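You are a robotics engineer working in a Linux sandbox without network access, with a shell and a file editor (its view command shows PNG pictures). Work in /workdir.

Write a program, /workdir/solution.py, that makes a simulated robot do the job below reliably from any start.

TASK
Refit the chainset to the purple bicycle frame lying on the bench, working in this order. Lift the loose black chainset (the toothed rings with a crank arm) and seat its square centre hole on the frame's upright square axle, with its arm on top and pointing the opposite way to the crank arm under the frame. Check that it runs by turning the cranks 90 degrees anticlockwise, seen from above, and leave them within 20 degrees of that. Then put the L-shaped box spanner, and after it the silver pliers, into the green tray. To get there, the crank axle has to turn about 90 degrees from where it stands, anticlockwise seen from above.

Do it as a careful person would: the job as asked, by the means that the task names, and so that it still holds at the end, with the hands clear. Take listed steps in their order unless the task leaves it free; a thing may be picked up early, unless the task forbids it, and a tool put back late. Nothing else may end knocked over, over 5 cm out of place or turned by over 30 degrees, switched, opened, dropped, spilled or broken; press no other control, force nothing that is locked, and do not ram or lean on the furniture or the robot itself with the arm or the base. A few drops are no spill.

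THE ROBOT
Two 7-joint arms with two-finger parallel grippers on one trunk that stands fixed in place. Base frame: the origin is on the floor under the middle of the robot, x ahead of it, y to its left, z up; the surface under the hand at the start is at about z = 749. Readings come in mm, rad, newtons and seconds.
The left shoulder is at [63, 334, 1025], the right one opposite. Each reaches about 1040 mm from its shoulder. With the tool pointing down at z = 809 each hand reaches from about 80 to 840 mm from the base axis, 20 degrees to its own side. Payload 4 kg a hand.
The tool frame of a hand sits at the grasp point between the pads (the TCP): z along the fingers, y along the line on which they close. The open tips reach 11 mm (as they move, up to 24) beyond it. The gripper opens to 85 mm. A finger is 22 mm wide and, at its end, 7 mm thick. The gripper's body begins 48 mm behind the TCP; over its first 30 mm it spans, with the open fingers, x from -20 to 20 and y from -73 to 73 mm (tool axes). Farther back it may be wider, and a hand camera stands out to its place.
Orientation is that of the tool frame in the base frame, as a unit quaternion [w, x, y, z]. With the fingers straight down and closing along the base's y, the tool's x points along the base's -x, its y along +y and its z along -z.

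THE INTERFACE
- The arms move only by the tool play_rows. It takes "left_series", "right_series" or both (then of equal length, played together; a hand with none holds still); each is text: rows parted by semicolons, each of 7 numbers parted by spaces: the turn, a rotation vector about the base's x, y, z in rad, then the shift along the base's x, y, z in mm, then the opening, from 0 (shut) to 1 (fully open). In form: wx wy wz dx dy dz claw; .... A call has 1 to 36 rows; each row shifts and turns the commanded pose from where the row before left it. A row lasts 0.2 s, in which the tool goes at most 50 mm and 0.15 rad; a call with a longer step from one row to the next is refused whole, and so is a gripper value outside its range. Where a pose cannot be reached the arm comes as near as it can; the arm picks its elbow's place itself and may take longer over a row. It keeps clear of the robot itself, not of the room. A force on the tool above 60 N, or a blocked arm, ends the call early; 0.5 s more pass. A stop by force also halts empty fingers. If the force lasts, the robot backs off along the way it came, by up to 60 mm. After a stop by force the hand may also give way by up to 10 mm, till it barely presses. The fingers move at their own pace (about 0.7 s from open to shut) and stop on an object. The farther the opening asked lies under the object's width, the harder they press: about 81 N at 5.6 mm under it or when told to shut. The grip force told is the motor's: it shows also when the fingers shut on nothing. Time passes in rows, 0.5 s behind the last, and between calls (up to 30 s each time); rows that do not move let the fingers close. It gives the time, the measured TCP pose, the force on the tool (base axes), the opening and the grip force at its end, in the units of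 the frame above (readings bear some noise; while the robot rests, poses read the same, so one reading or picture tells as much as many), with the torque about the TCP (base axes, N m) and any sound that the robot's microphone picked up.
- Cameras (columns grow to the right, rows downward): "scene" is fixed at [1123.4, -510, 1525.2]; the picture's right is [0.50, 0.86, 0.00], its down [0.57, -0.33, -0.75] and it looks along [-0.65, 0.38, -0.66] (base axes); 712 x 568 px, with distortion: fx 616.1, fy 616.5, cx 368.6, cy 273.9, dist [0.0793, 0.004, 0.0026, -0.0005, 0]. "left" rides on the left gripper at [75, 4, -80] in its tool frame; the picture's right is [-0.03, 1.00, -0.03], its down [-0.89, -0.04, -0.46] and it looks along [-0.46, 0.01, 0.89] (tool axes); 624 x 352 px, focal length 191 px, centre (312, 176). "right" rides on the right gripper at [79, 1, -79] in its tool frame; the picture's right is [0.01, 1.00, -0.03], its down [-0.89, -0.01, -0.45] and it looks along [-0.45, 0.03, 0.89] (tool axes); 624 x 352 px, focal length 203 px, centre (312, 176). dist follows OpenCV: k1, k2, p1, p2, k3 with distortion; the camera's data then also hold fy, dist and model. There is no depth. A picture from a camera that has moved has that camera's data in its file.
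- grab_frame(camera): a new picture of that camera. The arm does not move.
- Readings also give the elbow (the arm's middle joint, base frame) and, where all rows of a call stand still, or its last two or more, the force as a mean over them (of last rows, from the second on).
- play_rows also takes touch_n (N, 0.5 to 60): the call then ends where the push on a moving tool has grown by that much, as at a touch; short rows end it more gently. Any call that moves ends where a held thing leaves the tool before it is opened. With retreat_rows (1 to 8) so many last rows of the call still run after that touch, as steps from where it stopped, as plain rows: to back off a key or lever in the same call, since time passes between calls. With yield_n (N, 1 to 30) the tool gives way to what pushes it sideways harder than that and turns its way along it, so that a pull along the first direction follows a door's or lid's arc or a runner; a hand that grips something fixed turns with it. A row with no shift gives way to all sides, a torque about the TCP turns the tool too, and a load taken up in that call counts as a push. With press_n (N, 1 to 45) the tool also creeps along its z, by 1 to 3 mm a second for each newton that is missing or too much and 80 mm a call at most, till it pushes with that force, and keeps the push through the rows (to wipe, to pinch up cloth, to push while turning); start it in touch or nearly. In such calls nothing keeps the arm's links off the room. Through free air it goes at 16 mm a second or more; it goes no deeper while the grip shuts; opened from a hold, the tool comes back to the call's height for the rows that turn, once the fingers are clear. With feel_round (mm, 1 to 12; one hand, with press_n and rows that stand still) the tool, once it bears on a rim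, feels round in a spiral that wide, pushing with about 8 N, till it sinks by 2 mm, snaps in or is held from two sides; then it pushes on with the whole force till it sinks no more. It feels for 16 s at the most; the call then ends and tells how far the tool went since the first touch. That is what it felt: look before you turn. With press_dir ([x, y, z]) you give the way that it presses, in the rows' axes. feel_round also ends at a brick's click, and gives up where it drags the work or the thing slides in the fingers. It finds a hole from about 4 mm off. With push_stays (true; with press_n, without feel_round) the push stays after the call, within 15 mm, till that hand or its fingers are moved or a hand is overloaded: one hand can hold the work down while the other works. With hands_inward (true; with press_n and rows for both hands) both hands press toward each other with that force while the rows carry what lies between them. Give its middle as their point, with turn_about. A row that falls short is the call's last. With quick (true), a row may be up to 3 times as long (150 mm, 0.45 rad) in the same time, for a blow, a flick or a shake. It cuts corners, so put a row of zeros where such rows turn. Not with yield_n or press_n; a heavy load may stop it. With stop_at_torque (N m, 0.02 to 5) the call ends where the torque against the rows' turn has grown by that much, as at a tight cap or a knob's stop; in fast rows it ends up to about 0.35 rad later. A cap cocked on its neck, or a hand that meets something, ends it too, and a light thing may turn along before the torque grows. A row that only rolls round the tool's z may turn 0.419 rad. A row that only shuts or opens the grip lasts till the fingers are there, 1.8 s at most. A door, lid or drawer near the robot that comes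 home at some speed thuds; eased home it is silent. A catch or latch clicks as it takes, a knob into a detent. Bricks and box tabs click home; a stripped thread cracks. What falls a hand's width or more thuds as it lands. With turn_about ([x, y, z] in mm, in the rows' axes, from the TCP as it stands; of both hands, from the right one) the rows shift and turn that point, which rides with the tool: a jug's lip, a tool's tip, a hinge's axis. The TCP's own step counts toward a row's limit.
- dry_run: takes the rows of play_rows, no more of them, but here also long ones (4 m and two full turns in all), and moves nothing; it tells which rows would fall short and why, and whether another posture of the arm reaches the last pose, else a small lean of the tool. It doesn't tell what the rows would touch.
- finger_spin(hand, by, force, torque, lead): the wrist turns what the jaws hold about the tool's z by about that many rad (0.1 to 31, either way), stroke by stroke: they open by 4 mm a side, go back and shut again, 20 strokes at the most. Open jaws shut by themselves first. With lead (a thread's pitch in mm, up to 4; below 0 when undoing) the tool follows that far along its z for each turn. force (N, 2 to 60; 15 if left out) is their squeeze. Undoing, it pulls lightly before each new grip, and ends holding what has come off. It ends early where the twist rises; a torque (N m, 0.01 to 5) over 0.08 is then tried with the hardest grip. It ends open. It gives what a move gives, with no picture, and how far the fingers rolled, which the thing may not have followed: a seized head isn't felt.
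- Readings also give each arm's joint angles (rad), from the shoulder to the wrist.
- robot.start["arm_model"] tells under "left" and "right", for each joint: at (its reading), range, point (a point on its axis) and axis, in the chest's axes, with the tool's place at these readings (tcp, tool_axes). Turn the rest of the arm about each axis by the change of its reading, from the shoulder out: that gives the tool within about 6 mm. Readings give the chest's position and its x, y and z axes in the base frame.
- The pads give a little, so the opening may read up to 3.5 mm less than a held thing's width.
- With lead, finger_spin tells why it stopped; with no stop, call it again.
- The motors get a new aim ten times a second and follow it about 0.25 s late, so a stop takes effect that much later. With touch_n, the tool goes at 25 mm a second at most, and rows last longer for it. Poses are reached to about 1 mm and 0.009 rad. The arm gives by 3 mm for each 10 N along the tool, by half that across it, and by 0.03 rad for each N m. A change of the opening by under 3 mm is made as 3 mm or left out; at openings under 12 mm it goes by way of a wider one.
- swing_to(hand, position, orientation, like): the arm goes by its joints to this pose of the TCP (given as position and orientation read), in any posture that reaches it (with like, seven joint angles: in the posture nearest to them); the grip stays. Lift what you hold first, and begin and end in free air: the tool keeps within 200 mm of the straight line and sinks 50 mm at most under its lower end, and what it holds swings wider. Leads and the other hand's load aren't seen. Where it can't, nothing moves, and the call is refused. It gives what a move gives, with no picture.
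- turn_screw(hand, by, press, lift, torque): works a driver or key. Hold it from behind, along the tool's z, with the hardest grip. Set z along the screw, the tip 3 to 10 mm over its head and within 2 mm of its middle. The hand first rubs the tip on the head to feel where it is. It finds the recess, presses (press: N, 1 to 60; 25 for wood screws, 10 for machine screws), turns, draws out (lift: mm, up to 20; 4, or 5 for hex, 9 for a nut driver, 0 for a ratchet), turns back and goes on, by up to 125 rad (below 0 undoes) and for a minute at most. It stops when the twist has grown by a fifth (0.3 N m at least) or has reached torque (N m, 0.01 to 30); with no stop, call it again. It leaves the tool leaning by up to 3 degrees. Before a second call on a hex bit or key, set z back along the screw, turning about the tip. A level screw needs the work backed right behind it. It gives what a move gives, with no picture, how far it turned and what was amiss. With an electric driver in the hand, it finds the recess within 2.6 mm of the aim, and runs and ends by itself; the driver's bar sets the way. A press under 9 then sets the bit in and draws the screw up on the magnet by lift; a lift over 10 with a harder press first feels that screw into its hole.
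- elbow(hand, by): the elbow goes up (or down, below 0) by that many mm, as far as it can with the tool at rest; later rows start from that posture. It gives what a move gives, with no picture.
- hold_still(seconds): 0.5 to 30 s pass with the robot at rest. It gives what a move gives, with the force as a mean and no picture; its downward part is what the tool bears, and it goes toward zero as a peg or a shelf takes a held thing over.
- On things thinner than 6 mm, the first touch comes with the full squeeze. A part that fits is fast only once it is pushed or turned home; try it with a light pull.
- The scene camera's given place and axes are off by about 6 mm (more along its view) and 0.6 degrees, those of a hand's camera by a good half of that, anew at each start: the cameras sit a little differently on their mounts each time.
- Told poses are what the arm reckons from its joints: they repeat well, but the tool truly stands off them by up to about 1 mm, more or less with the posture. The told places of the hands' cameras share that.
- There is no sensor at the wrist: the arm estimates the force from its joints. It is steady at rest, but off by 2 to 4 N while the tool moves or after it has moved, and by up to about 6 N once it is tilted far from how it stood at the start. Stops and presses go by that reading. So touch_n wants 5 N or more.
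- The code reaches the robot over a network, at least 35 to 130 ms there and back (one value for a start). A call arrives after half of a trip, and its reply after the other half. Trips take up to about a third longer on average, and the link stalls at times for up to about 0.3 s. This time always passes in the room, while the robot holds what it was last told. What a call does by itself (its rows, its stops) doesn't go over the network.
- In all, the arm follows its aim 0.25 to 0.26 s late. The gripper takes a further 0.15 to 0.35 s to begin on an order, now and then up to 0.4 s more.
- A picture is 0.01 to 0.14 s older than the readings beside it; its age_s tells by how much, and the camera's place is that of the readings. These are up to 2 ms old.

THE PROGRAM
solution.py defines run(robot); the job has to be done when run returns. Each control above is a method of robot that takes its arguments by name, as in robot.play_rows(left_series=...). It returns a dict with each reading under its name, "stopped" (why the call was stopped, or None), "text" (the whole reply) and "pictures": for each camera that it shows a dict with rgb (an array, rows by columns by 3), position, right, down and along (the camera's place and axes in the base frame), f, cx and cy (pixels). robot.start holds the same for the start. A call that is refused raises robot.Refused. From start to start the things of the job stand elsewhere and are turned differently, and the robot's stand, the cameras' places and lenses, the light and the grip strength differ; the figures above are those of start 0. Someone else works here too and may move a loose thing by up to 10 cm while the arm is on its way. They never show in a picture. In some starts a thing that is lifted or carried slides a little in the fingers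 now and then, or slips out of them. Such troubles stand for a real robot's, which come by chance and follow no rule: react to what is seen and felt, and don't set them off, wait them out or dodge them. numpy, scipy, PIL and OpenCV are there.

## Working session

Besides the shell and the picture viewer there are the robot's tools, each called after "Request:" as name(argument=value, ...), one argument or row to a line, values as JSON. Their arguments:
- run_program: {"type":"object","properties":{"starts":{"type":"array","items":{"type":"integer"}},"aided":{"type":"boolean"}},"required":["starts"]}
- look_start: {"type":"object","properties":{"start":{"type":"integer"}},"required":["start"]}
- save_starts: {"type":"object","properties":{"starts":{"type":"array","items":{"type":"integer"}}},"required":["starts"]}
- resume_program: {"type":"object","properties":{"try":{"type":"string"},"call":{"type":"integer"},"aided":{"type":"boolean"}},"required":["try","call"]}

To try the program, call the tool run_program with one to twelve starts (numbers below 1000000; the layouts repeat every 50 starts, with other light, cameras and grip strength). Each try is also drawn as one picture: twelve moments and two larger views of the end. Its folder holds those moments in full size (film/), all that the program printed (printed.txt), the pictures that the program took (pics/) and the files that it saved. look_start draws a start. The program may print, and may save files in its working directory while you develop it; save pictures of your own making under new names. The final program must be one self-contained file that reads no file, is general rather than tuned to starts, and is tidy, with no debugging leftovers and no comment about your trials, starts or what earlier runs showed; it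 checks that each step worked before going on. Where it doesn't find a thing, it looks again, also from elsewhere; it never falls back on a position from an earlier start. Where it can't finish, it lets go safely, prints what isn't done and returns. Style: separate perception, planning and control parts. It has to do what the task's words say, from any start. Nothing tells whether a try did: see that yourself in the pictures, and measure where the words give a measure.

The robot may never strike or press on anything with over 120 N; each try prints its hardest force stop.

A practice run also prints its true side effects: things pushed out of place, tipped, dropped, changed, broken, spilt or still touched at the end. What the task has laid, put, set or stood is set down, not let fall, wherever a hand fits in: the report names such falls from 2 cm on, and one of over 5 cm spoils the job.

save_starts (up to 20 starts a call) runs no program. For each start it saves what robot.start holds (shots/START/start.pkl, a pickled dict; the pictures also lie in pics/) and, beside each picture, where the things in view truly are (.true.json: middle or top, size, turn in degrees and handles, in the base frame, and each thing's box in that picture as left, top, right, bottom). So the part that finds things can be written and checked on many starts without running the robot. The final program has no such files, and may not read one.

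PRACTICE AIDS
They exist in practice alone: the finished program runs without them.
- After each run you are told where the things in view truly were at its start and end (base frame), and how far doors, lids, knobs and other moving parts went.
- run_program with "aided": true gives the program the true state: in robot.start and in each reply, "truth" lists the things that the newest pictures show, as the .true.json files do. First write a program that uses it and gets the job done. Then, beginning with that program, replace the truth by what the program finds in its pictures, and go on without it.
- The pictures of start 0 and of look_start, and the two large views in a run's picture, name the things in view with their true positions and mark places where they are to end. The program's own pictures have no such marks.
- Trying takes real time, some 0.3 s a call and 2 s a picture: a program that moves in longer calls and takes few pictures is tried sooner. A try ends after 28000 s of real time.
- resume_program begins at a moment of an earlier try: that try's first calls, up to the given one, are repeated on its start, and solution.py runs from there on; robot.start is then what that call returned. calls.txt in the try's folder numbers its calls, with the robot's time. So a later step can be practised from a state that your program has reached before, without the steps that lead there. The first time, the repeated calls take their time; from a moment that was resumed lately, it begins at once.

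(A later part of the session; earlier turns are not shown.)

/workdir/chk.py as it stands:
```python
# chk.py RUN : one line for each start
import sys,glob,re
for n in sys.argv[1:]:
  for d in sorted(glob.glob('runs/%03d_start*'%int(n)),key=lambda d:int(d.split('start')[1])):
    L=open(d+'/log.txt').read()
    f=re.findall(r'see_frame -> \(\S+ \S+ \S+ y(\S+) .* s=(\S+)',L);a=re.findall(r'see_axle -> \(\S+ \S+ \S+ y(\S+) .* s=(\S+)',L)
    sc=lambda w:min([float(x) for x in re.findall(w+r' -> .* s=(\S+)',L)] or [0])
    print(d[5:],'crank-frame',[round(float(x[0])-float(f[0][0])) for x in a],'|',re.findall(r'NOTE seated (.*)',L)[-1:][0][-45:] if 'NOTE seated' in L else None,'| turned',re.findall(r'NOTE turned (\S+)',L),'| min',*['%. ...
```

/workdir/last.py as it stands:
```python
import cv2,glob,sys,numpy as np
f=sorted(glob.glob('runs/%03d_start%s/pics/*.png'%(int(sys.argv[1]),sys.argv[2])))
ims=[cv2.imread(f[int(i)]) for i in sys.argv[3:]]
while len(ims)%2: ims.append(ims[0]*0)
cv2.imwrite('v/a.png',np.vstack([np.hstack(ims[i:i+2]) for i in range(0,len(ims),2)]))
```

Request:
run_program(
  starts=[118,120,121,122,124,125,126,127,129,130,131,132],
)

```text
start 118: the program ran to its end; ended at 200 s after 97 calls; force stops 0; side effects: none; picture: runs/032_start118/film.png
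truly, at the start (base frame, mm): crank axle middle [737.0, 40.0, 814.0], turned to 4.4 degrees (shut 0.0, open 360.0); box spanner middle [390.0, -229.0, 759.0], turned -95.0 degrees; tool tray middle [553.0, 162.0, 766.0], turned -13.0 degrees; pliers middle [578.0, -489.0, 751.0], turned 21.0 degrees
truly, at the end (base frame, mm): crank axle middle [775.0, 84.0, 813.0], turned to 97.9 degrees (shut 0.0, open 360.0); box spanner middle [541.0, 217.0, 763.0], turned -1.0 degrees; tool tray middle [553.0, 162.0, 766.0], turned -13.0 degrees; pliers middle [513.0, 144.0, 755.0], turned 79.0 degrees; derailleur cage middle [547.0, 581.0, 872.0], turned to -0.0 degrees (shut 0.0, open 70.0); pedal middle [528.0, -611.0, 757.0], turned 10.0 degrees; pedal platform middle [537.0, -665.0, 757.0], turned to 0.0 degrees (shut 0.0, open 360.0); spare pedal middle [437.0, -683.0, 757.0], turned 0.0 degrees; spare pedal platform middle [437.0, -739.0, 757.0], turned to 0.0 degrees (shut 0.0, open 360.0)
truly, parts that move: crank axle turns from 0 (shut) to 360 (open) degrees: 4.4 at the start, 4.4 to 97.9 on the way, 97.9 at the end; pedal platform turns from 0 (shut) to 360 (open) degrees: 0 at the start, 0 to 0 on the way, 0 at the end; pliers handle turns from -6 (shut) to 32 (open) degrees: -0 at the start, -6 to -0 on the way, -6 at the end; spare pedal platform turns from 0 (shut) to 360 (open) degrees: 0 at the start, 0 to 0 on the way, 0 at the end; swing arm turns from 0 (shut) to 4 (open) degrees: -0 at the start, -0 to -0 on the way, -0 at the end; derailleur cage turns from 0 (shut) to 70 (open) degrees: -0 at the start, -0 to -0 on the way, -0 at the end; ninth length of chain turns from -100 (shut) to 100 (open) degrees: -0 at the start, -0 to -0 on the way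, -0 at the end; tenth length of chain turns from -100 (shut) to 100 (open) degrees: -0 at the start, -0 to -0 on the way, -0 at the end
Done: getting the arms ready
Done: seating the chainset
Done: turning the cranks
Done: putting the box spanner into the tray
Done: putting the pliers into the tray

start 120: the program ran to its end; ended at 244 s after 114 calls; force stops 0; side effects: none; picture: runs/032_start120/film.png
truly, at the start (base frame, mm): crank axle middle [708.0, 17.0, 825.0], turned to 4.5 degrees (shut 0.0, open 360.0); box spanner middle [360.0, -251.0, 770.0], turned -96.0 degrees; tool tray middle [569.0, 226.0, 777.0], turned -9.0 degrees; pliers middle [469.0, -542.0, 762.0], turned 0.0 degrees; crank bolt middle [513.0, -30.0, 769.0], turned -94.0 degrees; swing arm middle [722.0, 299.0, 860.0], turned to -0.0 degrees (shut 0.0, open 4.0); chainset middle [654.0, -189.0, 831.0], turned -100.0 degrees; duct tape middle [638.0, -251.0, 781.0], turned -103.0 degrees
truly, at the end (base frame, mm): crank axle middle [746.0, 61.0, 824.0], turned to 97.2 degrees (shut 0.0, open 360.0); box spanner middle [538.0, 184.0, 774.0], turned -177.0 degrees; tool tray middle [569.0, 226.0, 777.0], turned -9.0 degrees; pliers middle [535.0, 262.0, 766.0], turned -97.0 degrees; derailleur cage middle [518.0, 558.0, 883.0], turned to -0.0 degrees (shut 0.0, open 70.0); spare pedal middle [421.0, -660.0, 768.0], turned -46.0 degrees; pedal middle [498.0, -696.0, 768.0], turned 2.0 degrees; grease brush middle [589.0, -706.0, 763.0], turned -60.0 degrees; spare pedal platform middle [381.0, -699.0, 768.0], turned to 0.0 degrees (shut 0.0, open 360.0); pedal platform middle [500.0, -752.0, 768.0], turned to 0.0 degrees (shut 0.0, open 360.0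); swing arm middle [722.0, 299.0, 860.0], turned to -0.0 degrees (shut 0.0, open 4.0)
truly, parts that move: crank axle turns from 0 (shut) to 360 (open) degrees: 4.5 at the start, 4.5 to 97.2 on the way, 97.2 at the end; swing arm turns from 0 (shut) to 4 (open) degrees: -0 at the start, -0 to -0 on the way, -0 at the end; pliers handle turns from -6 (shut) to 32 (open) degrees: -0 at the start, -6 to -0 on the way, -6 at the end; spare pedal platform turns from 0 (shut) to 360 (open) degrees: 0 at the start, 0 to 0 on the way, 0 at the end; pedal platform turns from 0 (shut) to 360 (open) degrees: 0 at the start, 0 to 0 on the way, 0 at the end; derailleur cage turns from 0 (shut) to 70 (open) degrees: -0 at the start, -0 to -0 on the way, -0 at the end; ninth length of chain turns from -100 (shut) to 100 (open) degrees: -0 at the start, -0 to -0 on the way, -0 at the end; tenth length of chain turns from -100 (shut) to 100 (open) degrees: -0 at the start, -0 to -0 on the way, -0 at the end
Done: getting the arms ready
Done: seating the chainset
Done: turning the cranks
Done: putting the box spanner into the tray
Done: putting the pliers into the tray

start 121: the program ran to its end; ended at 236 s after 112 calls; force stops 0; side effects: none; picture: runs/032_start121/film.png
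truly, at the start (base frame, mm): crank axle middle [738.0, 30.0, 812.0], turned to 0.0 degrees (shut 0.0, open 360.0); box spanner middle [383.0, -225.0, 754.0], turned -99.0 degrees; tool tray middle [615.0, 230.0, 761.0], turned -160.0 degrees; pliers middle [549.0, -397.0, 746.0], turned 95.0 degrees; crank bolt middle [531.0, 0.0, 753.0], turned -94.0 degrees; chainset middle [664.0, -209.0, 815.0], turned -111.0 degrees
truly, at the end (base frame, mm): crank axle middle [782.0, 70.0, 812.0], turned to 93.4 degrees (shut 0.0, open 360.0); box spanner middle [562.0, 264.0, 758.0], turned 31.0 degrees; tool tray middle [616.0, 230.0, 761.0], turned -160.0 degrees; pliers middle [580.0, 183.0, 750.0], turned -55.0 degrees; derailleur cage middle [576.0, 579.0, 873.0], turned to -0.0 degrees (shut 0.0, open 70.0); pedal middle [476.0, -644.0, 752.0], turned 41.0 degrees; pedal platform middle [513.0, -685.0, 752.0], turned to 0.0 degrees (shut 0.0, open 360.0); spare pedal middle [363.0, -648.0, 752.0], turned 35.0 degrees; spare pedal platform middle [395.0, -693.0, 752.0], turned to 0.0 degrees (shut 0.0, open 360.0); grease brush middle [594.0, -718.0, 747.0], turned -91.0 degrees
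truly, parts that move: crank axle turns from 0 (shut) to 360 (open) degrees: 0 at the start, 0 to 93.4 on the way, 93.4 at the end; pedal platform turns from 0 (shut) to 360 (open) degrees: 0 at the start, 0 to 0 on the way, 0 at the end; spare pedal platform turns from 0 (shut) to 360 (open) degrees: 0 at the start, 0 to 0 on the way, 0 at the end; pliers handle turns from -6 (shut) to 32 (open) degrees: -0 at the start, -6 to -0 on the way, -6 at the end; swing arm turns from 0 (shut) to 4 (open) degrees: -0 at the start, -0 to -0 on the way, -0 at the end; derailleur cage turns from 0 (shut) to 70 (open) degrees: -0 at the start, -0 to -0 on the way, -0 at the end; ninth length of chain turns from -100 (shut) to 100 (open) degrees: -0 at the start, -0 to -0 on the way, -0 at the end; tenth length of chain turns from -100 (shut) to 100 (open) degrees: -0 at the start, -0 to -0 on the way, -0 at the end
Done: getting the arms ready
Done: seating the chainset
Done: turning the cranks
Done: putting the box spanner into the tray
Done: putting the pliers into the tray

start 122: the program ran to its end; ended at 198 s after 97 calls; force stops 0; side effects: none; picture: runs/032_start122/film.png
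truly, at the start (base frame, mm): crank axle middle [737.0, 102.0, 812.0], turned to 4.4 degrees (shut 0.0, open 360.0); box spanner middle [405.0, -187.0, 757.0], turned -93.0 degrees; tool tray middle [541.0, 179.0, 765.0], turned -178.0 degrees; pliers middle [568.0, -433.0, 750.0], turned 58.0 degrees; chainset middle [646.0, -124.0, 818.0], turned -101.0 degrees; crank bolt middle [549.0, 50.0, 756.0], turned -84.0 degrees; duct tape middle [643.0, -187.0, 769.0], turned -99.0 degrees
truly, at the end (base frame, mm): crank axle middle [773.0, 148.0, 812.0], turned to 96.8 degrees (shut 0.0, open 360.0); box spanner middle [481.0, 161.0, 760.0], turned -9.0 degrees; tool tray middle [541.0, 179.0, 765.0], turned -178.0 degrees; pliers middle [481.0, 210.0, 765.0], turned -86.0 degrees; derailleur cage middle [516.0, 631.0, 870.0], turned to -0.0 degrees (shut 0.0, open 70.0); spare pedal middle [449.0, -655.0, 756.0], turned -2.0 degrees; pedal middle [595.0, -670.0, 756.0], turned -46.0 degrees; swing arm middle [735.0, 384.0, 848.0], turned to -0.0 degrees (shut 0.0, open 4.0); pedal platform middle [555.0, -708.0, 756.0], turned to 0.0 degrees (shut 0.0, open 360.0); spare pedal platform middle [447.0, -711.0, 756.0], turned to 0.0 degrees (shut 0.0, open 360.0)
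truly, parts that move: crank axle turns from 0 (shut) to 360 (open) degrees: 4.4 at the start, 4.4 to 96.8 on the way, 96.8 at the end; pliers handle turns from -6 (shut) to 32 (open) degrees: -0 at the start, -6 to -0 on the way, -6 at the end; pedal platform turns from 0 (shut) to 360 (open) degrees: 0 at the start, 0 to 0 on the way, 0 at the end; spare pedal platform turns from 0 (shut) to 360 (open) degrees: 0 at the start, 0 to 0 on the way, 0 at the end; swing arm turns from 0 (shut) to 4 (open) degrees: -0 at the start, -0 to -0 on the way, -0 at the end; eighth length of chain turns from -100 (shut) to 100 (open) degrees: 0 at the start, 0 to 0 on the way, 0 at the end; ninth length of chain turns from -100 (shut) to 100 (open) degrees: -0 at the start, -0 to -0 on the way, -0 at the end; thirteenth length of chain turns from -100 (shut) to 100 (open) degrees: -0 at the start, -0 to -0 on the way, -0 at the end
Done: getting the arms ready
Done: seating the chainset
Done: turning the cranks
Done: putting the box spanner into the tray
Done: putting the pliers into the tray

start 124: the program ran to its end; ended at 246 s after 116 calls; force stops 0; side effects: none; picture: runs/032_start124/film.png
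truly, at the start (base frame, mm): crank axle middle [749.0, 8.0, 820.0], turned to 4.5 degrees (shut 0.0, open 360.0); box spanner middle [382.0, -232.0, 765.0], turned -100.0 degrees; tool tray middle [623.0, 194.0, 772.0], turned -54.0 degrees; pliers middle [396.0, -520.0, 757.0], turned -162.0 degrees; crank bolt middle [551.0, -10.0, 764.0], turned -91.0 degrees; chainset middle [665.0, -203.0, 826.0], turned -95.0 degrees; duct tape middle [667.0, -268.0, 776.0], turned -98.0 degrees
truly, at the end (base frame, mm): crank axle middle [791.0, 49.0, 819.0], turned to 97.1 degrees (shut 0.0, open 360.0); box spanner middle [593.0, 219.0, 769.0], turned -54.0 degrees; tool tray middle [623.0, 194.0, 772.0], turned -54.0 degrees; pliers middle [642.0, 203.0, 761.0], turned 39.0 degrees; pedal middle [408.0, -672.0, 763.0], turned 49.0 degrees; pedal platform middle [450.0, -708.0, 763.0], turned to 0.0 degrees (shut 0.0, open 360.0); spare pedal middle [314.0, -675.0, 763.0], turned -10.0 degrees
truly, parts that move: crank axle turns from 0 (shut) to 360 (open) degrees: 4.5 at the start, 4.5 to 97.1 on the way, 97.1 at the end; pliers handle turns from -6 (shut) to 32 (open) degrees: -0 at the start, -6 to -0 on the way, -6 at the end; pedal platform turns from 0 (shut) to 360 (open) degrees: 0 at the start, 0 to 0 on the way, 0 at the end; swing arm turns from 0 (shut) to 4 (open) degrees: -0 at the start, -0 to -0 on the way, -0 at the end; derailleur cage turns from 0 (shut) to 70 (open) degrees: -0 at the start, -0 to -0 on the way, -0 at the end; ninth length of chain turns from -100 (shut) to 100 (open) degrees: -0 at the start, -0 to -0 on the way, -0 at the end; tenth length of chain turns from -100 (shut) to 100 (open) degrees: -0 at the start, -0 to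 -0 on the way, -0 at the end; eighth length of chain turns from -100 (shut) to 100 (open) degrees: 0 at the start, 0 to 0 on the way, 0 at the end
Done: getting the arms ready
Done: seating the chainset
Done: turning the cranks
Done: putting the box spanner into the tray
Done: putting the pliers into the tray

start 125: the program ran to its end; ended at 312 s after 154 calls; force stops 0; side effects: none; picture: runs/032_start125/film.png
truly, at the start (base frame, mm): crank axle middle [728.0, 97.0, 808.0], turned to 0.0 degrees (shut 0.0, open 360.0); box spanner middle [401.0, -192.0, 753.0], turned -92.0 degrees; tool tray middle [442.0, 466.0, 761.0], turned -94.0 degrees; pliers middle [642.0, -396.0, 746.0], turned 53.0 degrees; crank bolt middle [542.0, 41.0, 752.0], turned -91.0 degrees; chainset middle [655.0, -130.0, 814.0], turned -80.0 degrees
truly, at the end (base frame, mm): crank axle middle [767.0, 141.0, 808.0], turned to 93.8 degrees (shut 0.0, open 360.0); box spanner middle [432.0, 447.0, 757.0], turned -94.0 degrees; tool tray middle [442.0, 466.0, 761.0], turned -94.0 degrees; pliers middle [471.0, 423.0, 750.0], turned -2.0 degrees; derailleur cage middle [508.0, 625.0, 867.0], turned to -0.0 degrees (shut 0.0, open 70.0); spare pedal middle [451.0, -599.0, 752.0], turned 2.0 degrees; spare pedal platform middle [454.0, -654.0, 752.0], turned to 0.0 degrees (shut 0.0, open 360.0); pedal middle [569.0, -645.0, 752.0], turned 2.0 degrees; pliers handle middle [470.0, 430.0, 750.0], turned to -6.0 degrees (shut -6.0, open 32.0); swing arm middle [727.0, 379.0, 844.0], turned to -0.0 degrees (shut 0.0, open 4.0); pedal platform middle [571.0, -701.0, 752.0], turned to 0.0 degrees (shut 0.0, open 360.0)
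truly, parts that move: crank axle turns from 0 (shut) to 360 (open) degrees: 0 at the start, 0 to 93.8 on the way, 93.8 at the end; spare pedal platform turns from 0 (shut) to 360 (open) degrees: 0 at the start, 0 to 0 on the way, 0 at the end; pedal platform turns from 0 (shut) to 360 (open) degrees: 0 at the start, 0 to 0 on the way, 0 at the end; swing arm turns from 0 (shut) to 4 (open) degrees: -0 at the start, -0 to -0 on the way, -0 at the end; eighth length of chain turns from -100 (shut) to 100 (open) degrees: 0 at the start, 0 to 0 on the way, 0 at the end; ninth length of chain turns from -100 (shut) to 100 (open) degrees: -0 at the start, -0 to -0 on the way, -0 at the end; tenth length of chain turns from -100 (shut) to 100 (open) degrees: -0 at the start, -0 to -0 on the way, -0 at the end; twelfth length of chain turns from -100 (shut) to 100 (open) degrees: 0 at the start, 0 to 0 on the way, 0 at the end
Done: getting the arms ready
Setback: the left arm stopped: stopped in row 5 (left hand): the held thing left the tool; the commanded pose is now the measured one
Done: seating the chainset
Done: turning the cranks
Setback: the fingers shut to 0 mm, which does not fit the thing
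Done: putting the box spanner into the tray
Done: putting the pliers into the tray

start 126: the program ran to its end; ended at 391 s after 187 calls; force stops 0; side effects: none; picture: runs/032_start126/film.png
truly, at the start (base frame, mm): crank axle middle [724.0, 17.0, 820.0], turned to 4.5 degrees (shut 0.0, open 360.0); box spanner middle [365.0, -237.0, 765.0], turned -99.0 degrees; tool tray middle [620.0, 222.0, 773.0], turned -45.0 degrees; pliers middle [451.0, -516.0, 758.0], turned 102.0 degrees; crank bolt middle [540.0, -21.0, 764.0], turned -95.0 degrees; chainset middle [656.0, -175.0, 826.0], turned -97.0 degrees
truly, at the end (base frame, mm): crank axle middle [764.0, 60.0, 820.0], turned to 97.5 degrees (shut 0.0, open 360.0); box spanner middle [558.0, 210.0, 769.0], turned 147.0 degrees; tool tray middle [620.0, 222.0, 773.0], turned -45.0 degrees; pliers middle [594.0, 275.0, 762.0], turned -132.0 degrees; derailleur cage middle [558.0, 566.0, 879.0], turned to -0.0 degrees (shut 0.0, open 70.0); pedal middle [447.0, -659.0, 764.0], turned -5.0 degrees; pedal platform middle [442.0, -714.0, 764.0], turned to 0.0 degrees (shut 0.0, open 360.0); spare pedal middle [331.0, -680.0, 764.0], turned -44.0 degrees; grease brush middle [634.0, -737.0, 759.0], turned -72.0 degrees
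truly, parts that move: crank axle turns from 0 (shut) to 360 (open) degrees: 4.5 at the start, 4.2 to 97.5 on the way, 97.5 at the end; pliers handle turns from -6 (shut) to 32 (open) degrees: -0 at the start, -6 to -0 on the way, -6 at the end; pedal platform turns from 0 (shut) to 360 (open) degrees: 0 at the start, 0 to 0 on the way, 0 at the end; swing arm turns from 0 (shut) to 4 (open) degrees: -0 at the start, -0 to -0 on the way, -0 at the end; derailleur cage turns from 0 (shut) to 70 (open) degrees: -0 at the start, -0 to -0 on the way, -0 at the end; ninth length of chain turns from -100 (shut) to 100 (open) degrees: -0 at the start, -0 to -0 on the way, -0 at the end; tenth length of chain turns from -100 (shut) to 100 (open) degrees: -0 at the start, -0 to -0 on the way, -0 at the end; eighth length of chain turns from -100 (shut) to 100 (open) degrees: 0 at the start, 0 to 0 on the way, 0 at the end
Done: getting the arms ready
Done: seating the chainset
Done: turning the cranks
Done: putting the box spanner into the tray
Setback: the fingers shut to 0 mm, which does not fit the thing
Setback: the right arm stopped: stopped in row 4 (right hand): the held thing left the tool; the commanded pose is now the measured one
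Setback: the right arm stopped: stopped in row 9 (right hand): the held thing left the tool; the commanded pose is now the measured one
Done: putting the pliers into the tray

start 127: the program ran to its end; ended at 420 s after 217 calls; force stops 0; side effects: none; picture: runs/032_start127/film.png
truly, at the start (base frame, mm): crank axle middle [693.0, 85.0, 809.0], turned to 0.1 degrees (shut 0.0, open 360.0); box spanner middle [365.0, -191.0, 755.0], turned -93.0 degrees; tool tray middle [464.0, 486.0, 762.0], turned -80.0 degrees; pliers middle [505.0, -448.0, 747.0], turned -102.0 degrees; crank bolt middle [492.0, 56.0, 754.0], turned -94.0 degrees; chainset middle [615.0, -140.0, 816.0], turned -99.0 degrees; swing arm middle [689.0, 367.0, 845.0], turned to -0.0 degrees (shut 0.0, open 4.0); duct tape middle [608.0, -200.0, 766.0], turned -97.0 degrees
truly, at the end (base frame, mm): crank axle middle [731.0, 129.0, 809.0], turned to 93.1 degrees (shut 0.0, open 360.0); box spanner middle [424.0, 463.0, 759.0], turned 112.0 degrees; tool tray middle [464.0, 486.0, 762.0], turned -80.0 degrees; pliers middle [507.0, 445.0, 751.0], turned -170.0 degrees; derailleur cage middle [466.0, 610.0, 868.0], turned to -0.0 degrees (shut 0.0, open 70.0); swing arm middle [689.0, 367.0, 845.0], turned to -0.0 degrees (shut 0.0, open 4.0); pedal middle [477.0, -651.0, 753.0], turned 55.0 degrees; pliers handle middle [510.0, 438.0, 751.0], turned to -6.0 degrees (shut -6.0, open 32.0); pedal platform middle [523.0, -683.0, 753.0], turned to 0.0 degrees (shut 0.0, open 360.0); spare pedal middle [382.0, -633.0, 753.0], turned 0.0 degrees; spare pedal platform middle [382.0, -688.0, 753.0], turned to 0.0 degrees (shut 0.0, open 360.0); grease brush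 middle [652.0, -679.0, 748.0], turned -89.0 degrees
truly, parts that move: crank axle turns from 0 (shut) to 360 (open) degrees: 0.1 at the start, 0.1 to 93.1 on the way, 93.1 at the end; swing arm turns from 0 (shut) to 4 (open) degrees: -0 at the start, -0 to -0 on the way, -0 at the end; pedal platform turns from 0 (shut) to 360 (open) degrees: 0 at the start, 0 to 0 on the way, 0 at the end; pliers handle turns from -6 (shut) to 32 (open) degrees: -0 at the start, -6 to -0 on the way, -6 at the end; spare pedal platform turns from 0 (shut) to 360 (open) degrees: 0 at the start, 0 to 0 on the way, 0 at the end; derailleur cage turns from 0 (shut) to 70 (open) degrees: -0 at the start, -0 to -0 on the way, -0 at the end; ninth length of chain turns from -100 (shut) to 100 (open) degrees: -0 at the start, -0 to -0 on the way, -0 at the end; tenth length of chain turns from -100 (shut) to 100 (open) degrees: -0 at the start, -0 to -0 on the way, -0 at the end
Done: getting the arms ready
Done: seating the chainset
Done: turning the cranks
Setback: the left arm stopped: stopped in row 6 (left hand): the held thing left the tool; the commanded pose is now the measured one
Setback: the fingers shut to 0 mm, which does not fit the thing
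Setback: the left arm stopped: stopped in row 32 (left hand): the held thing left the tool; the commanded pose is now the measured one
Done: putting the box spanner into the tray
Setback: the right arm stopped: stopped in row 14 (right hand): the held thing left the tool; the commanded pose is now the measured one
Setback: the right arm stopped: stopped in row 4 (right hand): the held thing left the tool; the commanded pose is now the measured one
Setback: the right arm stopped: stopped in row 24 (right hand): the held thing left the tool; the commanded pose is now the measured one
Setback: the left arm stopped: stopped in row 5 (left hand): the held thing left the tool; the commanded pose is now the measured one
Done: putting the pliers into the tray

start 129: the program ran to its end; ended at 299 s after 148 calls; force stops 0; side effects: none; picture: runs/032_start129/film.png
truly, at the start (base frame, mm): crank axle middle [732.0, 97.0, 826.0], turned to 0.0 degrees (shut 0.0, open 360.0); box spanner middle [419.0, -207.0, 771.0], turned -90.0 degrees; tool tray middle [518.0, 251.0, 778.0], turned -4.0 degrees; pliers middle [444.0, -447.0, 763.0], turned -158.0 degrees; chainset middle [682.0, -107.0, 832.0], turned -104.0 degrees; duct tape middle [665.0, -176.0, 782.0], turned -104.0 degrees
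truly, at the end (base frame, mm): crank axle middle [769.0, 143.0, 825.0], turned to 94.7 degrees (shut 0.0, open 360.0); box spanner middle [495.0, 241.0, 775.0], turned -7.0 degrees; tool tray middle [518.0, 251.0, 778.0], turned -4.0 degrees; pliers middle [529.0, 275.0, 767.0], turned 83.0 degrees; spare pedal middle [449.0, -640.0, 769.0], turned -39.0 degrees; swing arm middle [719.0, 379.0, 861.0], turned to -0.0 degrees (shut 0.0, open 4.0); spare pedal platform middle [414.0, -684.0, 769.0], turned to 0.0 degrees (shut 0.0, open 360.0); pedal middle [640.0, -672.0, 769.0], turned -38.0 degrees; pedal platform middle [606.0, -715.0, 769.0], turned to 0.0 degrees (shut 0.0, open 360.0)
truly, parts that move: crank axle turns from 0 (shut) to 360 (open) degrees: 0 at the start, 0 to 94.7 on the way, 94.7 at the end; pliers handle turns from -6 (shut) to 32 (open) degrees: -0 at the start, -6 to -0 on the way, -6 at the end; spare pedal platform turns from 0 (shut) to 360 (open) degrees: 0 at the start, 0 to 0 on the way, 0 at the end; pedal platform turns from 0 (shut) to 360 (open) degrees: 0 at the start, 0 to 0 on the way, 0 at the end; swing arm turns from 0 (shut) to 4 (open) degrees: -0 at the start, -0 to -0 on the way, -0 at the end; ninth length of chain turns from -100 (shut) to 100 (open) degrees: -0 at the start, -0 to -0 on the way, -0 at the end; twelfth length of chain turns from -100 (shut) to 100 (open) degrees: 0 at the start, 0 to 0 on the way, 0 at the end; eleventh length of chain turns from -100 (shut) to 100 (open) degrees: 0 at the start, 0 to 0 on the way, 0 at the end
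Done: getting the arms ready
Done: seating the chainset
Done: turning the cranks
Done: putting the box spanner into the tray
Setback: the right arm stopped: stopped in row 10 (right hand): the held thing left the tool; the commanded pose is now the measured one
Setback: the left arm stopped: stopped in row 4 (left hand): the held thing left the tool; the commanded pose is now the measured one
Done: putting the pliers into the tray

start 130: the program ran to its end; ended at 245 s after 129 calls; force stops 0; side effects: none; picture: runs/032_start130/film.png
truly, at the start (base frame, mm): crank axle middle [640.0, 122.0, 821.0], turned to 0.1 degrees (shut 0.0, open 360.0); box spanner middle [329.0, -184.0, 764.0], turned -89.0 degrees; tool tray middle [417.0, 334.0, 772.0], turned 178.0 degrees; pliers middle [505.0, -308.0, 757.0], turned 80.0 degrees; crank bolt middle [445.0, 51.0, 763.0], turned -88.0 degrees; swing arm middle [626.0, 404.0, 857.0], turned to -0.0 degrees (shut 0.0, open 4.0); chainset middle [611.0, -116.0, 825.0], turned -94.0 degrees
truly, at the end (base frame, mm): crank axle middle [677.0, 168.0, 820.0], turned to 92.7 degrees (shut 0.0, open 360.0); box spanner middle [397.0, 322.0, 768.0], turned 0.0 degrees; tool tray middle [417.0, 332.0, 772.0], turned 177.0 degrees; pliers middle [441.0, 354.0, 761.0], turned 90.0 degrees; swing arm middle [626.0, 405.0, 856.0], turned to -0.0 degrees (shut 0.0, open 4.0); pedal middle [510.0, -656.0, 763.0], turned 2.0 degrees; spare pedal middle [385.0, -580.0, 763.0], turned -41.0 degrees; pedal platform middle [513.0, -711.0, 763.0], turned to 0.0 degrees (shut 0.0, open 360.0); spare pedal platform middle [348.0, -621.0, 763.0], turned to 0.0 degrees (shut 0.0, open 360.0); grease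 brush middle [643.0, -647.0, 758.0], turned -140.0 degrees; pliers handle middle [434.0, 353.0, 761.0], turned to -6.0 degrees (shut -6.0, open 32.0)
truly, parts that move: crank axle turns from 0 (shut) to 360 (open) degrees: 0.1 at the start, 0.1 to 92.7 on the way, 92.7 at the end; swing arm turns from 0 (shut) to 4 (open) degrees: -0 at the start, -0 to -0 on the way, -0 at the end; pedal platform turns from 0 (shut) to 360 (open) degrees: 0 at the start, 0 to 0 on the way, 0 at the end; spare pedal platform turns from 0 (shut) to 360 (open) degrees: 0 at the start, 0 to 0 on the way, 0 at the end; eighth length of chain turns from -100 (shut) to 100 (open) degrees: 0 at the start, 0 to 0 on the way, 0 at the end; seventh length of chain turns from -100 (shut) to 100 (open) degrees: 0 at the start, 0 to 0 on the way, 0 at the end; ninth length of chain turns from -100 (shut) to 100 (open) degrees: -0 at the start, -0 to -0 on the way, -0 at the end; pliers handle turns from -6 (shut) to 32 (open) degrees: -0 at the start, -6 to 2.8 on the way, -6 at the end
Done: getting the arms ready
Done: seating the chainset
Done: turning the cranks
Done: putting the box spanner into the tray
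Setback: the fingers shut to 0 mm, which does not fit the thing
Done: putting the pliers into the tray

start 131: the program ran to its end; ended at 323 s after 155 calls; force stops 0; side effects: none; picture: runs/032_start131/film.png
truly, at the start (base frame, mm): crank axle middle [706.0, -36.0, 812.0], turned to 0.1 degrees (shut 0.0, open 360.0); box spanner middle [346.0, -281.0, 757.0], turned -99.0 degrees; tool tray middle [470.0, 311.0, 764.0], turned -69.0 degrees; pliers middle [358.0, -583.0, 749.0], turned 21.0 degrees; chainset middle [638.0, -260.0, 818.0], turned -106.0 degrees; duct tape middle [609.0, -333.0, 768.0], turned -106.0 degrees; crank bolt middle [503.0, -68.0, 756.0], turned -91.0 degrees
truly, at the end (base frame, mm): crank axle middle [750.0, 3.0, 811.0], turned to 93.6 degrees (shut 0.0, open 360.0); box spanner middle [484.0, 301.0, 761.0], turned -69.0 degrees; tool tray middle [470.0, 311.0, 764.0], turned -69.0 degrees; pliers middle [460.0, 246.0, 753.0], turned 23.0 degrees; derailleur cage middle [555.0, 516.0, 870.0], turned to -0.0 degrees (shut 0.0, open 70.0); grease brush middle [541.0, -761.0, 750.0], turned -79.0 degrees
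truly, parts that move: crank axle turns from 0 (shut) to 360 (open) degrees: 0.1 at the start, 0.1 to 93.6 on the way, 93.6 at the end; pliers handle turns from -6 (shut) to 32 (open) degrees: -0 at the start, -6 to -0 on the way, -6 at the end; swing arm turns from 0 (shut) to 4 (open) degrees: -0 at the start, -0 to -0 on the way, -0 at the end; derailleur cage turns from 0 (shut) to 70 (open) degrees: -0 at the start, -0 to -0 on the way, -0 at the end; ninth length of chain turns from -100 (shut) to 100 (open) degrees: -0 at the start, -0 to -0 on the way, -0 at the end; tenth length of chain turns from -100 (shut) to 100 (open) degrees: -0 at the start, -0 to -0 on the way, -0 at the end; eighth length of chain turns from -100 (shut) to 100 (open) degrees: 0 at the start, 0 to 0 on the way, 0 at the end; eleventh length of chain turns from -100 (shut) to 100 (open) degrees: 0 at the start, 0 to 0 on the way, 0 at the end
Done: getting the arms ready
Setback: the right arm stopped: stopped in row 6 (right hand): the held thing left the tool; the commanded pose is now the measured one
Done: seating the chainset
Done: turning the cranks
Setback: the left arm stopped: stopped in row 11 (left hand): the held thing left the tool; the commanded pose is now the measured one
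Setback: the left arm stopped: stopped in row 13 (left hand): the held thing left the tool; the commanded pose is now the measured one
Done: putting the box spanner into the tray
Done: putting the pliers into the tray

start 132: the program ran to its end; ended at 303 s after 146 calls; force stops 0; side effects: none; picture: runs/032_start132/film.png
truly, at the start (base frame, mm): crank axle middle [737.0, 45.0, 822.0], turned to 4.5 degrees (shut 0.0, open 360.0); box spanner middle [408.0, -244.0, 767.0], turned -92.0 degrees; tool tray middle [532.0, 268.0, 774.0], turned -48.0 degrees; pliers middle [531.0, -504.0, 759.0], turned -133.0 degrees; crank bolt middle [534.0, -2.0, 766.0], turned -84.0 degrees; chainset middle [684.0, -144.0, 828.0], turned -71.0 degrees
truly, at the end (base frame, mm): crank axle middle [772.0, 92.0, 822.0], turned to 96.9 degrees (shut 0.0, open 360.0); box spanner middle [532.0, 253.0, 771.0], turned -48.0 degrees; tool tray middle [532.0, 268.0, 774.0], turned -48.0 degrees; pliers middle [578.0, 252.0, 763.0], turned -140.0 degrees; spare pedal middle [483.0, -717.0, 765.0], turned -3.0 degrees; pedal middle [556.0, -724.0, 765.0], turned 61.0 degrees; spare pedal platform middle [480.0, -772.0, 765.0], turned to 0.0 degrees (shut 0.0, open 360.0); swing arm middle [733.0, 327.0, 857.0], turned to -0.0 degrees (shut 0.0, open 4.0); pedal platform middle [605.0, -751.0, 765.0], turned to 0.0 degrees (shut 0.0, open 360.0)
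truly, parts that move: crank axle turns from 0 (shut) to 360 (open) degrees: 4.5 at the start, 4.5 to 96.9 on the way, 96.9 at the end; pliers handle turns from -6 (shut) to 32 (open) degrees: -0 at the start, -6 to -0 on the way, -6 at the end; spare pedal platform turns from 0 (shut) to 360 (open) degrees: 0 at the start, 0 to 0 on the way, 0 at the end; pedal platform turns from 0 (shut) to 360 (open) degrees: 0 at the start, 0 to 0 on the way, 0 at the end; swing arm turns from 0 (shut) to 4 (open) degrees: -0 at the start, -0 to -0 on the way, -0 at the end; derailleur cage turns from 0 (shut) to 70 (open) degrees: -0 at the start, -0 to -0 on the way, -0 at the end; ninth length of chain turns from -100 (shut) to 100 (open) degrees: -0 at the start, -0 to -0 on the way, -0 at the end; tenth length of chain turns from -100 (shut) to 100 (open) degrees: -0 at the start, -0 to -0 on the way, -0 at the end
Done: getting the arms ready
Done: seating the chainset
Done: turning the cranks
Done: putting the box spanner into the tray
Setback: the left arm stopped: stopped in row 12 (left hand): the held thing left the tool; the commanded pose is now the measured one
Setback: the left arm stopped: stopped in row 10 (left hand): the held thing left the tool; the commanded pose is now the measured one
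Done: putting the pliers into the tray
```

```bash
cd /workdir; python3 chk.py 32; for s in 125 126 127 130; do echo == $s; grep -n -B9 -A0 "shut to 0" runs/032_start$s/log.txt | cut -c1-190; grep -n -A22 "shut to 0" runs/032_start$s/log.txt | grep see_tool | cut -c1-150; done
```

```text
032_start118 crank-frame [-90] | snap [-0.1  0.4  0. ] | turned ['93.09'] | min 0.45 0.97 0.93 0.76 0.93 0.62 0.79 0.77 | 2nd touch 0
032_start120 crank-frame [-90] |  [ 0.  -0.8  1.5] | turned ['92.11'] | min 0.57 0.83 0.91 0.65 0.83 0.83 0.85 0.76 | 2nd touch 0
032_start121 crank-frame [-94] | snap [0.8 0.5 0.3] | turned ['91.75'] | min 0.48 0.96 0.91 0.71 0.67 0.51 0.75 0.83 | 2nd touch 0
032_start122 crank-frame [-90] | snap [0.2 0.2 1.2] | turned ['91.30'] | min 0.49 0.98 0.87 0.79 0.85 0.43 0.75 0.84 | 2nd touch 1
032_start124 crank-frame [-90] |  [-0.4 -0.7  1.8] | turned ['91.65'] | min 0.47 0.87 0.93 0.67 0.89 0.74 0.88 0.64 | 2nd touch 0
032_start125 crank-frame [-94, -94] |  [ 0.  -0.7  1.9] | turned ['92.43'] | min 0.53 0.92 0.95 0.81 0.74 0.91 0.83 0.85 | 2nd touch 0
032_start126 crank-frame [-90] | snap [ 0.3 -0.3  2.8] | turned ['92.53'] | min 0.52 0.97 0.94 0.78 0.90 0.71 0.75 0.80 | 2nd touch 0
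032_start127 crank-frame [-94] | snap [ 0.3 -0.5  1. ] | turned ['92.38'] | min 0.56 0.96 0.96 0.77 0.96 0.50 0.73 0.82 | 2nd touch 0
032_start129 crank-frame [-94] | snap [ 0.1 -0.1  0.1] | turned ['93.76'] | min 0.33 0.82 0.97 0.82 0.93 0.43 0.79 0.84 | 2nd touch 0
032_start130 crank-frame [-94] | snap [ 0.3 -0.   0.1] | turned ['91.94'] | min 0.42 0.95 0.92 0.83 0.89 0.55 0.83 0.84 | 2nd touch 0
032_start131 crank-frame [-94, -94] | snap [0.4 0.7 0.6] | turned ['92.25'] | min 0.47 0.90 0.79 0.53 0.95 0.97 0.77 0.86 | 2nd touch 0
032_start132 crank-frame [-89] | snap [0.1 0.2 0.3] | turned ['91.37'] | min 0.48 0.88 0.96 0.58 0.98 0.81 0.88 0.63 | 2nd touch 0
== 125
115-    plan_tray_place -> [inf None]  0.0s
116-84 t151 play_ l n24  (386.7 -193.6 826.7 y-91.9 t0.1) op85.1 F[0.6, -0.1, -1.0] q[79, 59, 49, 65, -43, 73, 59]  
117-85 grab_frame {'camera': 'left'}
118-    see_tool_closely -> (382.8 -180.4 741.2 y-92.5 t0.0) s=0.85  0.5s
119-86 t152 play_ l n2  (382.3 -180.8 812.0 y-92.5 t0.3) op85.1 F[0.0, -0.2, -1.0] q[80, 60, 50, 69, -44, 70, 62]  
120-87 t154 play_ l n2  (382.5 -180.8 812.0 y-92.5 t0.3) op40.3 F[0.0, -0.2, -1.1] q[80, 60, 50, 69, -44, 70, 62]  
121-88 t158 play_ l n30 {'touch_n': 6} (382.2 -180.6 763.4 y-92.4 t0.2) op40.3 F[0.0, 0.9, -1.0] q[79, 63, 47, 71, -46, 64, 63] stopped in row 17 (left hand): the force on t 
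122-89 t159 play_ l n1  (382.1 -180.6 766.9 y-92.4 t0.2) op40.3 F[0.4, -0.8, -2.4] q[79, 63, 47, 71, -46, 65, 63]  
123-90 t160 play_ l n2  (382.2 -180.6 766.8 y-92.4 t0.2) op0.0 F[0.4, -0.9, -2.3] q[79, 63, 47, 71, -46, 65, 63]  
124:PRINT Setback: the fingers shut to 0 mm, which does not fit the thing
134-    see_tool -> (449.2 -228.9 741.2 y-92.1 t0.0) s=0.89  2.2s
141-    see_tool_closely -> (445.1 -235.3 741.2 y-92.5 t0.0) s=0.85  0.5s
== 126
140-96 t198 play_ r n20  (500.1 -560.3 1149.7 y0.1 t0.3) op84.8 F[0.4, 1.4, -0.3] q[-11, 28, 34, 54, -15, 102, 38]  
141-97 t205 play_ l n26  (440.1 -260.4 836.3 y-90.2 t0.1) op85.1 F[-0.5, 0.3, 0.3] q[55, 68, -10, 28, 9, 83, 30]  
142-98 grab_frame {'camera': 'left'}
143-    see_tool_closely -> (439.4 -241.7 749.8 y89.5 t0.0) s=0.95  0.1s
144-99 t206 play_ l n2  (439.7 -262.1 820.1 y-90.6 t0.2) op85.1 F[-0.4, -0.3, -0.6] q[55, 69, -10, 30, 9, 81, 31]  
145-100 t208 play_ l n2  (439.7 -262.1 819.9 y-90.6 t0.2) op41.6 F[-0.4, -0.3, -0.5] q[55, 69, -10, 30, 9, 81, 31]  
146-101 t211 play_ l n30 {'touch_n': 6} (438.9 -262.4 777.8 y-90.3 t0.4) op41.6 F[-0.1, 0.2, 0.9] q[55, 71, -10, 34, 9, 76, 30] stopped in row 14 (left hand): the force on t 
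147-102 t212 play_ l n1  (438.6 -261.8 781.6 y-90.3 t0.3) op41.6 F[-0.5, 0.1, -1.1] q[55, 71, -10, 33, 9, 76, 30]  
148-103 t214 play_ l n2  (438.6 -261.7 781.4 y-90.3 t0.2) op0.0 F[-0.6, 0.6, -0.6] q[55, 71, -10, 32, 9, 77, 30]  
149:PRINT Setback: the fingers shut to 0 mm, which does not fit the thing
159-    see_tool -> (473.3 -313.5 749.8 y78.7 t0.0) s=0.94  0.5s
171-    see_tool_closely -> (476.8 -317.0 749.8 y79.5 t0.0) s=0.95  0.0s
== 127
110-    plan_tray_place -> [inf None]  0.0s
111-77 t156 play_ l n25  (400.2 -196.0 824.9 y-99.9 t0.3) op85.3 F[0.6, 1.5, -1.1] q[55, 55, -4, 60, 4, 65, 40]  
112-78 grab_frame {'camera': 'left'}
113-    see_tool_closely -> (404.6 -174.9 739.4 y-99.7 t0.0) s=0.83  0.5s
114-79 t157 play_ l n2  (404.8 -174.9 810.5 y-99.5 t0.5) op85.3 F[0.7, 1.6, -1.1] q[53, 53, -5, 67, 4, 60, 41]  
115-80 t159 play_ l n2  (404.7 -175.0 810.6 y-99.5 t0.5) op40.0 F[0.8, 1.6, -0.7] q[53, 53, -5, 67, 4, 60, 41]  
116-81 t163 play_ l n30 {'touch_n': 6} (404.4 -174.6 764.8 y-99.8 t0.1) op40.0 F[1.6, 0.3, 0.8] q[53, 57, -5, 68, 5, 55, 41] stopped in row 15 (left hand): the force on t 
117-82 t164 play_ l n1  (404.8 -175.0 768.3 y-99.8 t0.0) op40.0 F[1.3, 0.4, -1.0] q[53, 57, -5, 67, 5, 56, 41]  
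118-83 t165 play_ l n2  (404.9 -175.2 768.6 y-99.8 t0.0) op0.0 F[1.5, 0.2, -1.1] q[53, 57, -5, 67, 5, 56, 41]  
119:PRINT Setback: the fingers shut to 0 mm, which does not fit the thing
129-    see_tool -> (457.5 -131.3 739.4 y-95.4 t0.0) s=0.77  2.2s
136-    see_tool_closely -> (457.4 -133.0 739.4 y-95.2 t0.0) s=0.82  0.5s
== 130
117-    plan_handover_place -> (440.0 -140.0 754.3 y-60.0 t0.0)  0.6s
118-80 t152 play_ r n13  (520.5 -318.0 839.3 y-14.1 t0.3) op85.1 F[1.4, -1.4, 0.4] q[1, 35, -1, 100, 1, 45, -16]  
119-81 grab_frame {'camera': 'right'}
120-    see_tool_closely -> (480.8 -306.4 754.3 y165.1 t0.0) s=0.95  0.1s
121-82 t153 play_ r n2  (500.3 -311.5 825.1 y-15.1 t0.2) op85.1 F[2.4, -1.1, 1.1] q[2, 34, 0, 105, 1, 41, -18]  
122-83 t154 play_ r n2  (500.6 -311.5 825.2 y-15.1 t0.2) op41.3 F[2.4, -1.2, 1.0] q[2, 34, 0, 105, 1, 41, -18]  
123-84 t158 play_ r n30 {'touch_n': 6} (500.2 -312.0 775.2 y-15.1 t0.3) op41.3 F[2.5, 0.1, 2.5] q[2, 40, -1, 107, 0, 33, -17] stopped in row 17 (right hand): the force on  
124-85 t159 play_ r n1  (500.8 -312.0 778.6 y-15.1 t0.3) op41.3 F[2.5, 1.0, -1.4] q[2, 39, -1, 107, 0, 34, -17]  
125-86 t161 play_ r n2  (500.7 -312.0 778.6 y-15.1 t0.3) op0.0 F[2.5, 1.0, -1.4] q[1, 39, -1, 107, 0, 34, -17]  
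126:PRINT Setback: the fingers shut to 0 mm, which does not fit the thing
137-    see_tool -> (497.1 -242.0 754.3 y148.5 t0.0) s=0.93  0.5s
```

```bash
cd /workdir; python3 last.py 32 122 -2 -1; grep -n "plan_tray" runs/032_start122/log.txt
```

```text
79:    plan_tray_place -> [79.12 (489.3 210.8 746.5 y13.9 t0.0)]  0.1s
80:    plan_tray_place -> [54.04 (489.4 205.8 746.5 y13.9 t0.0)]  0.1s
81:    plan_tray_place -> [77.31 (501.1 216.2 746.5 y-166.1 t0.0)]  0.1s
82:    plan_tray_place -> [47.62 (467.4 145.0 746.5 y-10.1 t0.0)]  0.1s
111:    plan_tray_place -> [75.09 (465.3 194.8 746.5 y-166.1 t0.0)]  0.2s
112:    plan_tray_place -> [103.29 (488.6 215.6 746.5 y-178.1 t0.0)]  0.2s
113:    plan_tray_place -> [16.10 (476.8 210.2 746.5 y169.9 t0.0)]  0.1s
114:    plan_tray_place -> [75.98 (512.7 211.4 746.5 y1.9 t0.0)]  0.1s
```

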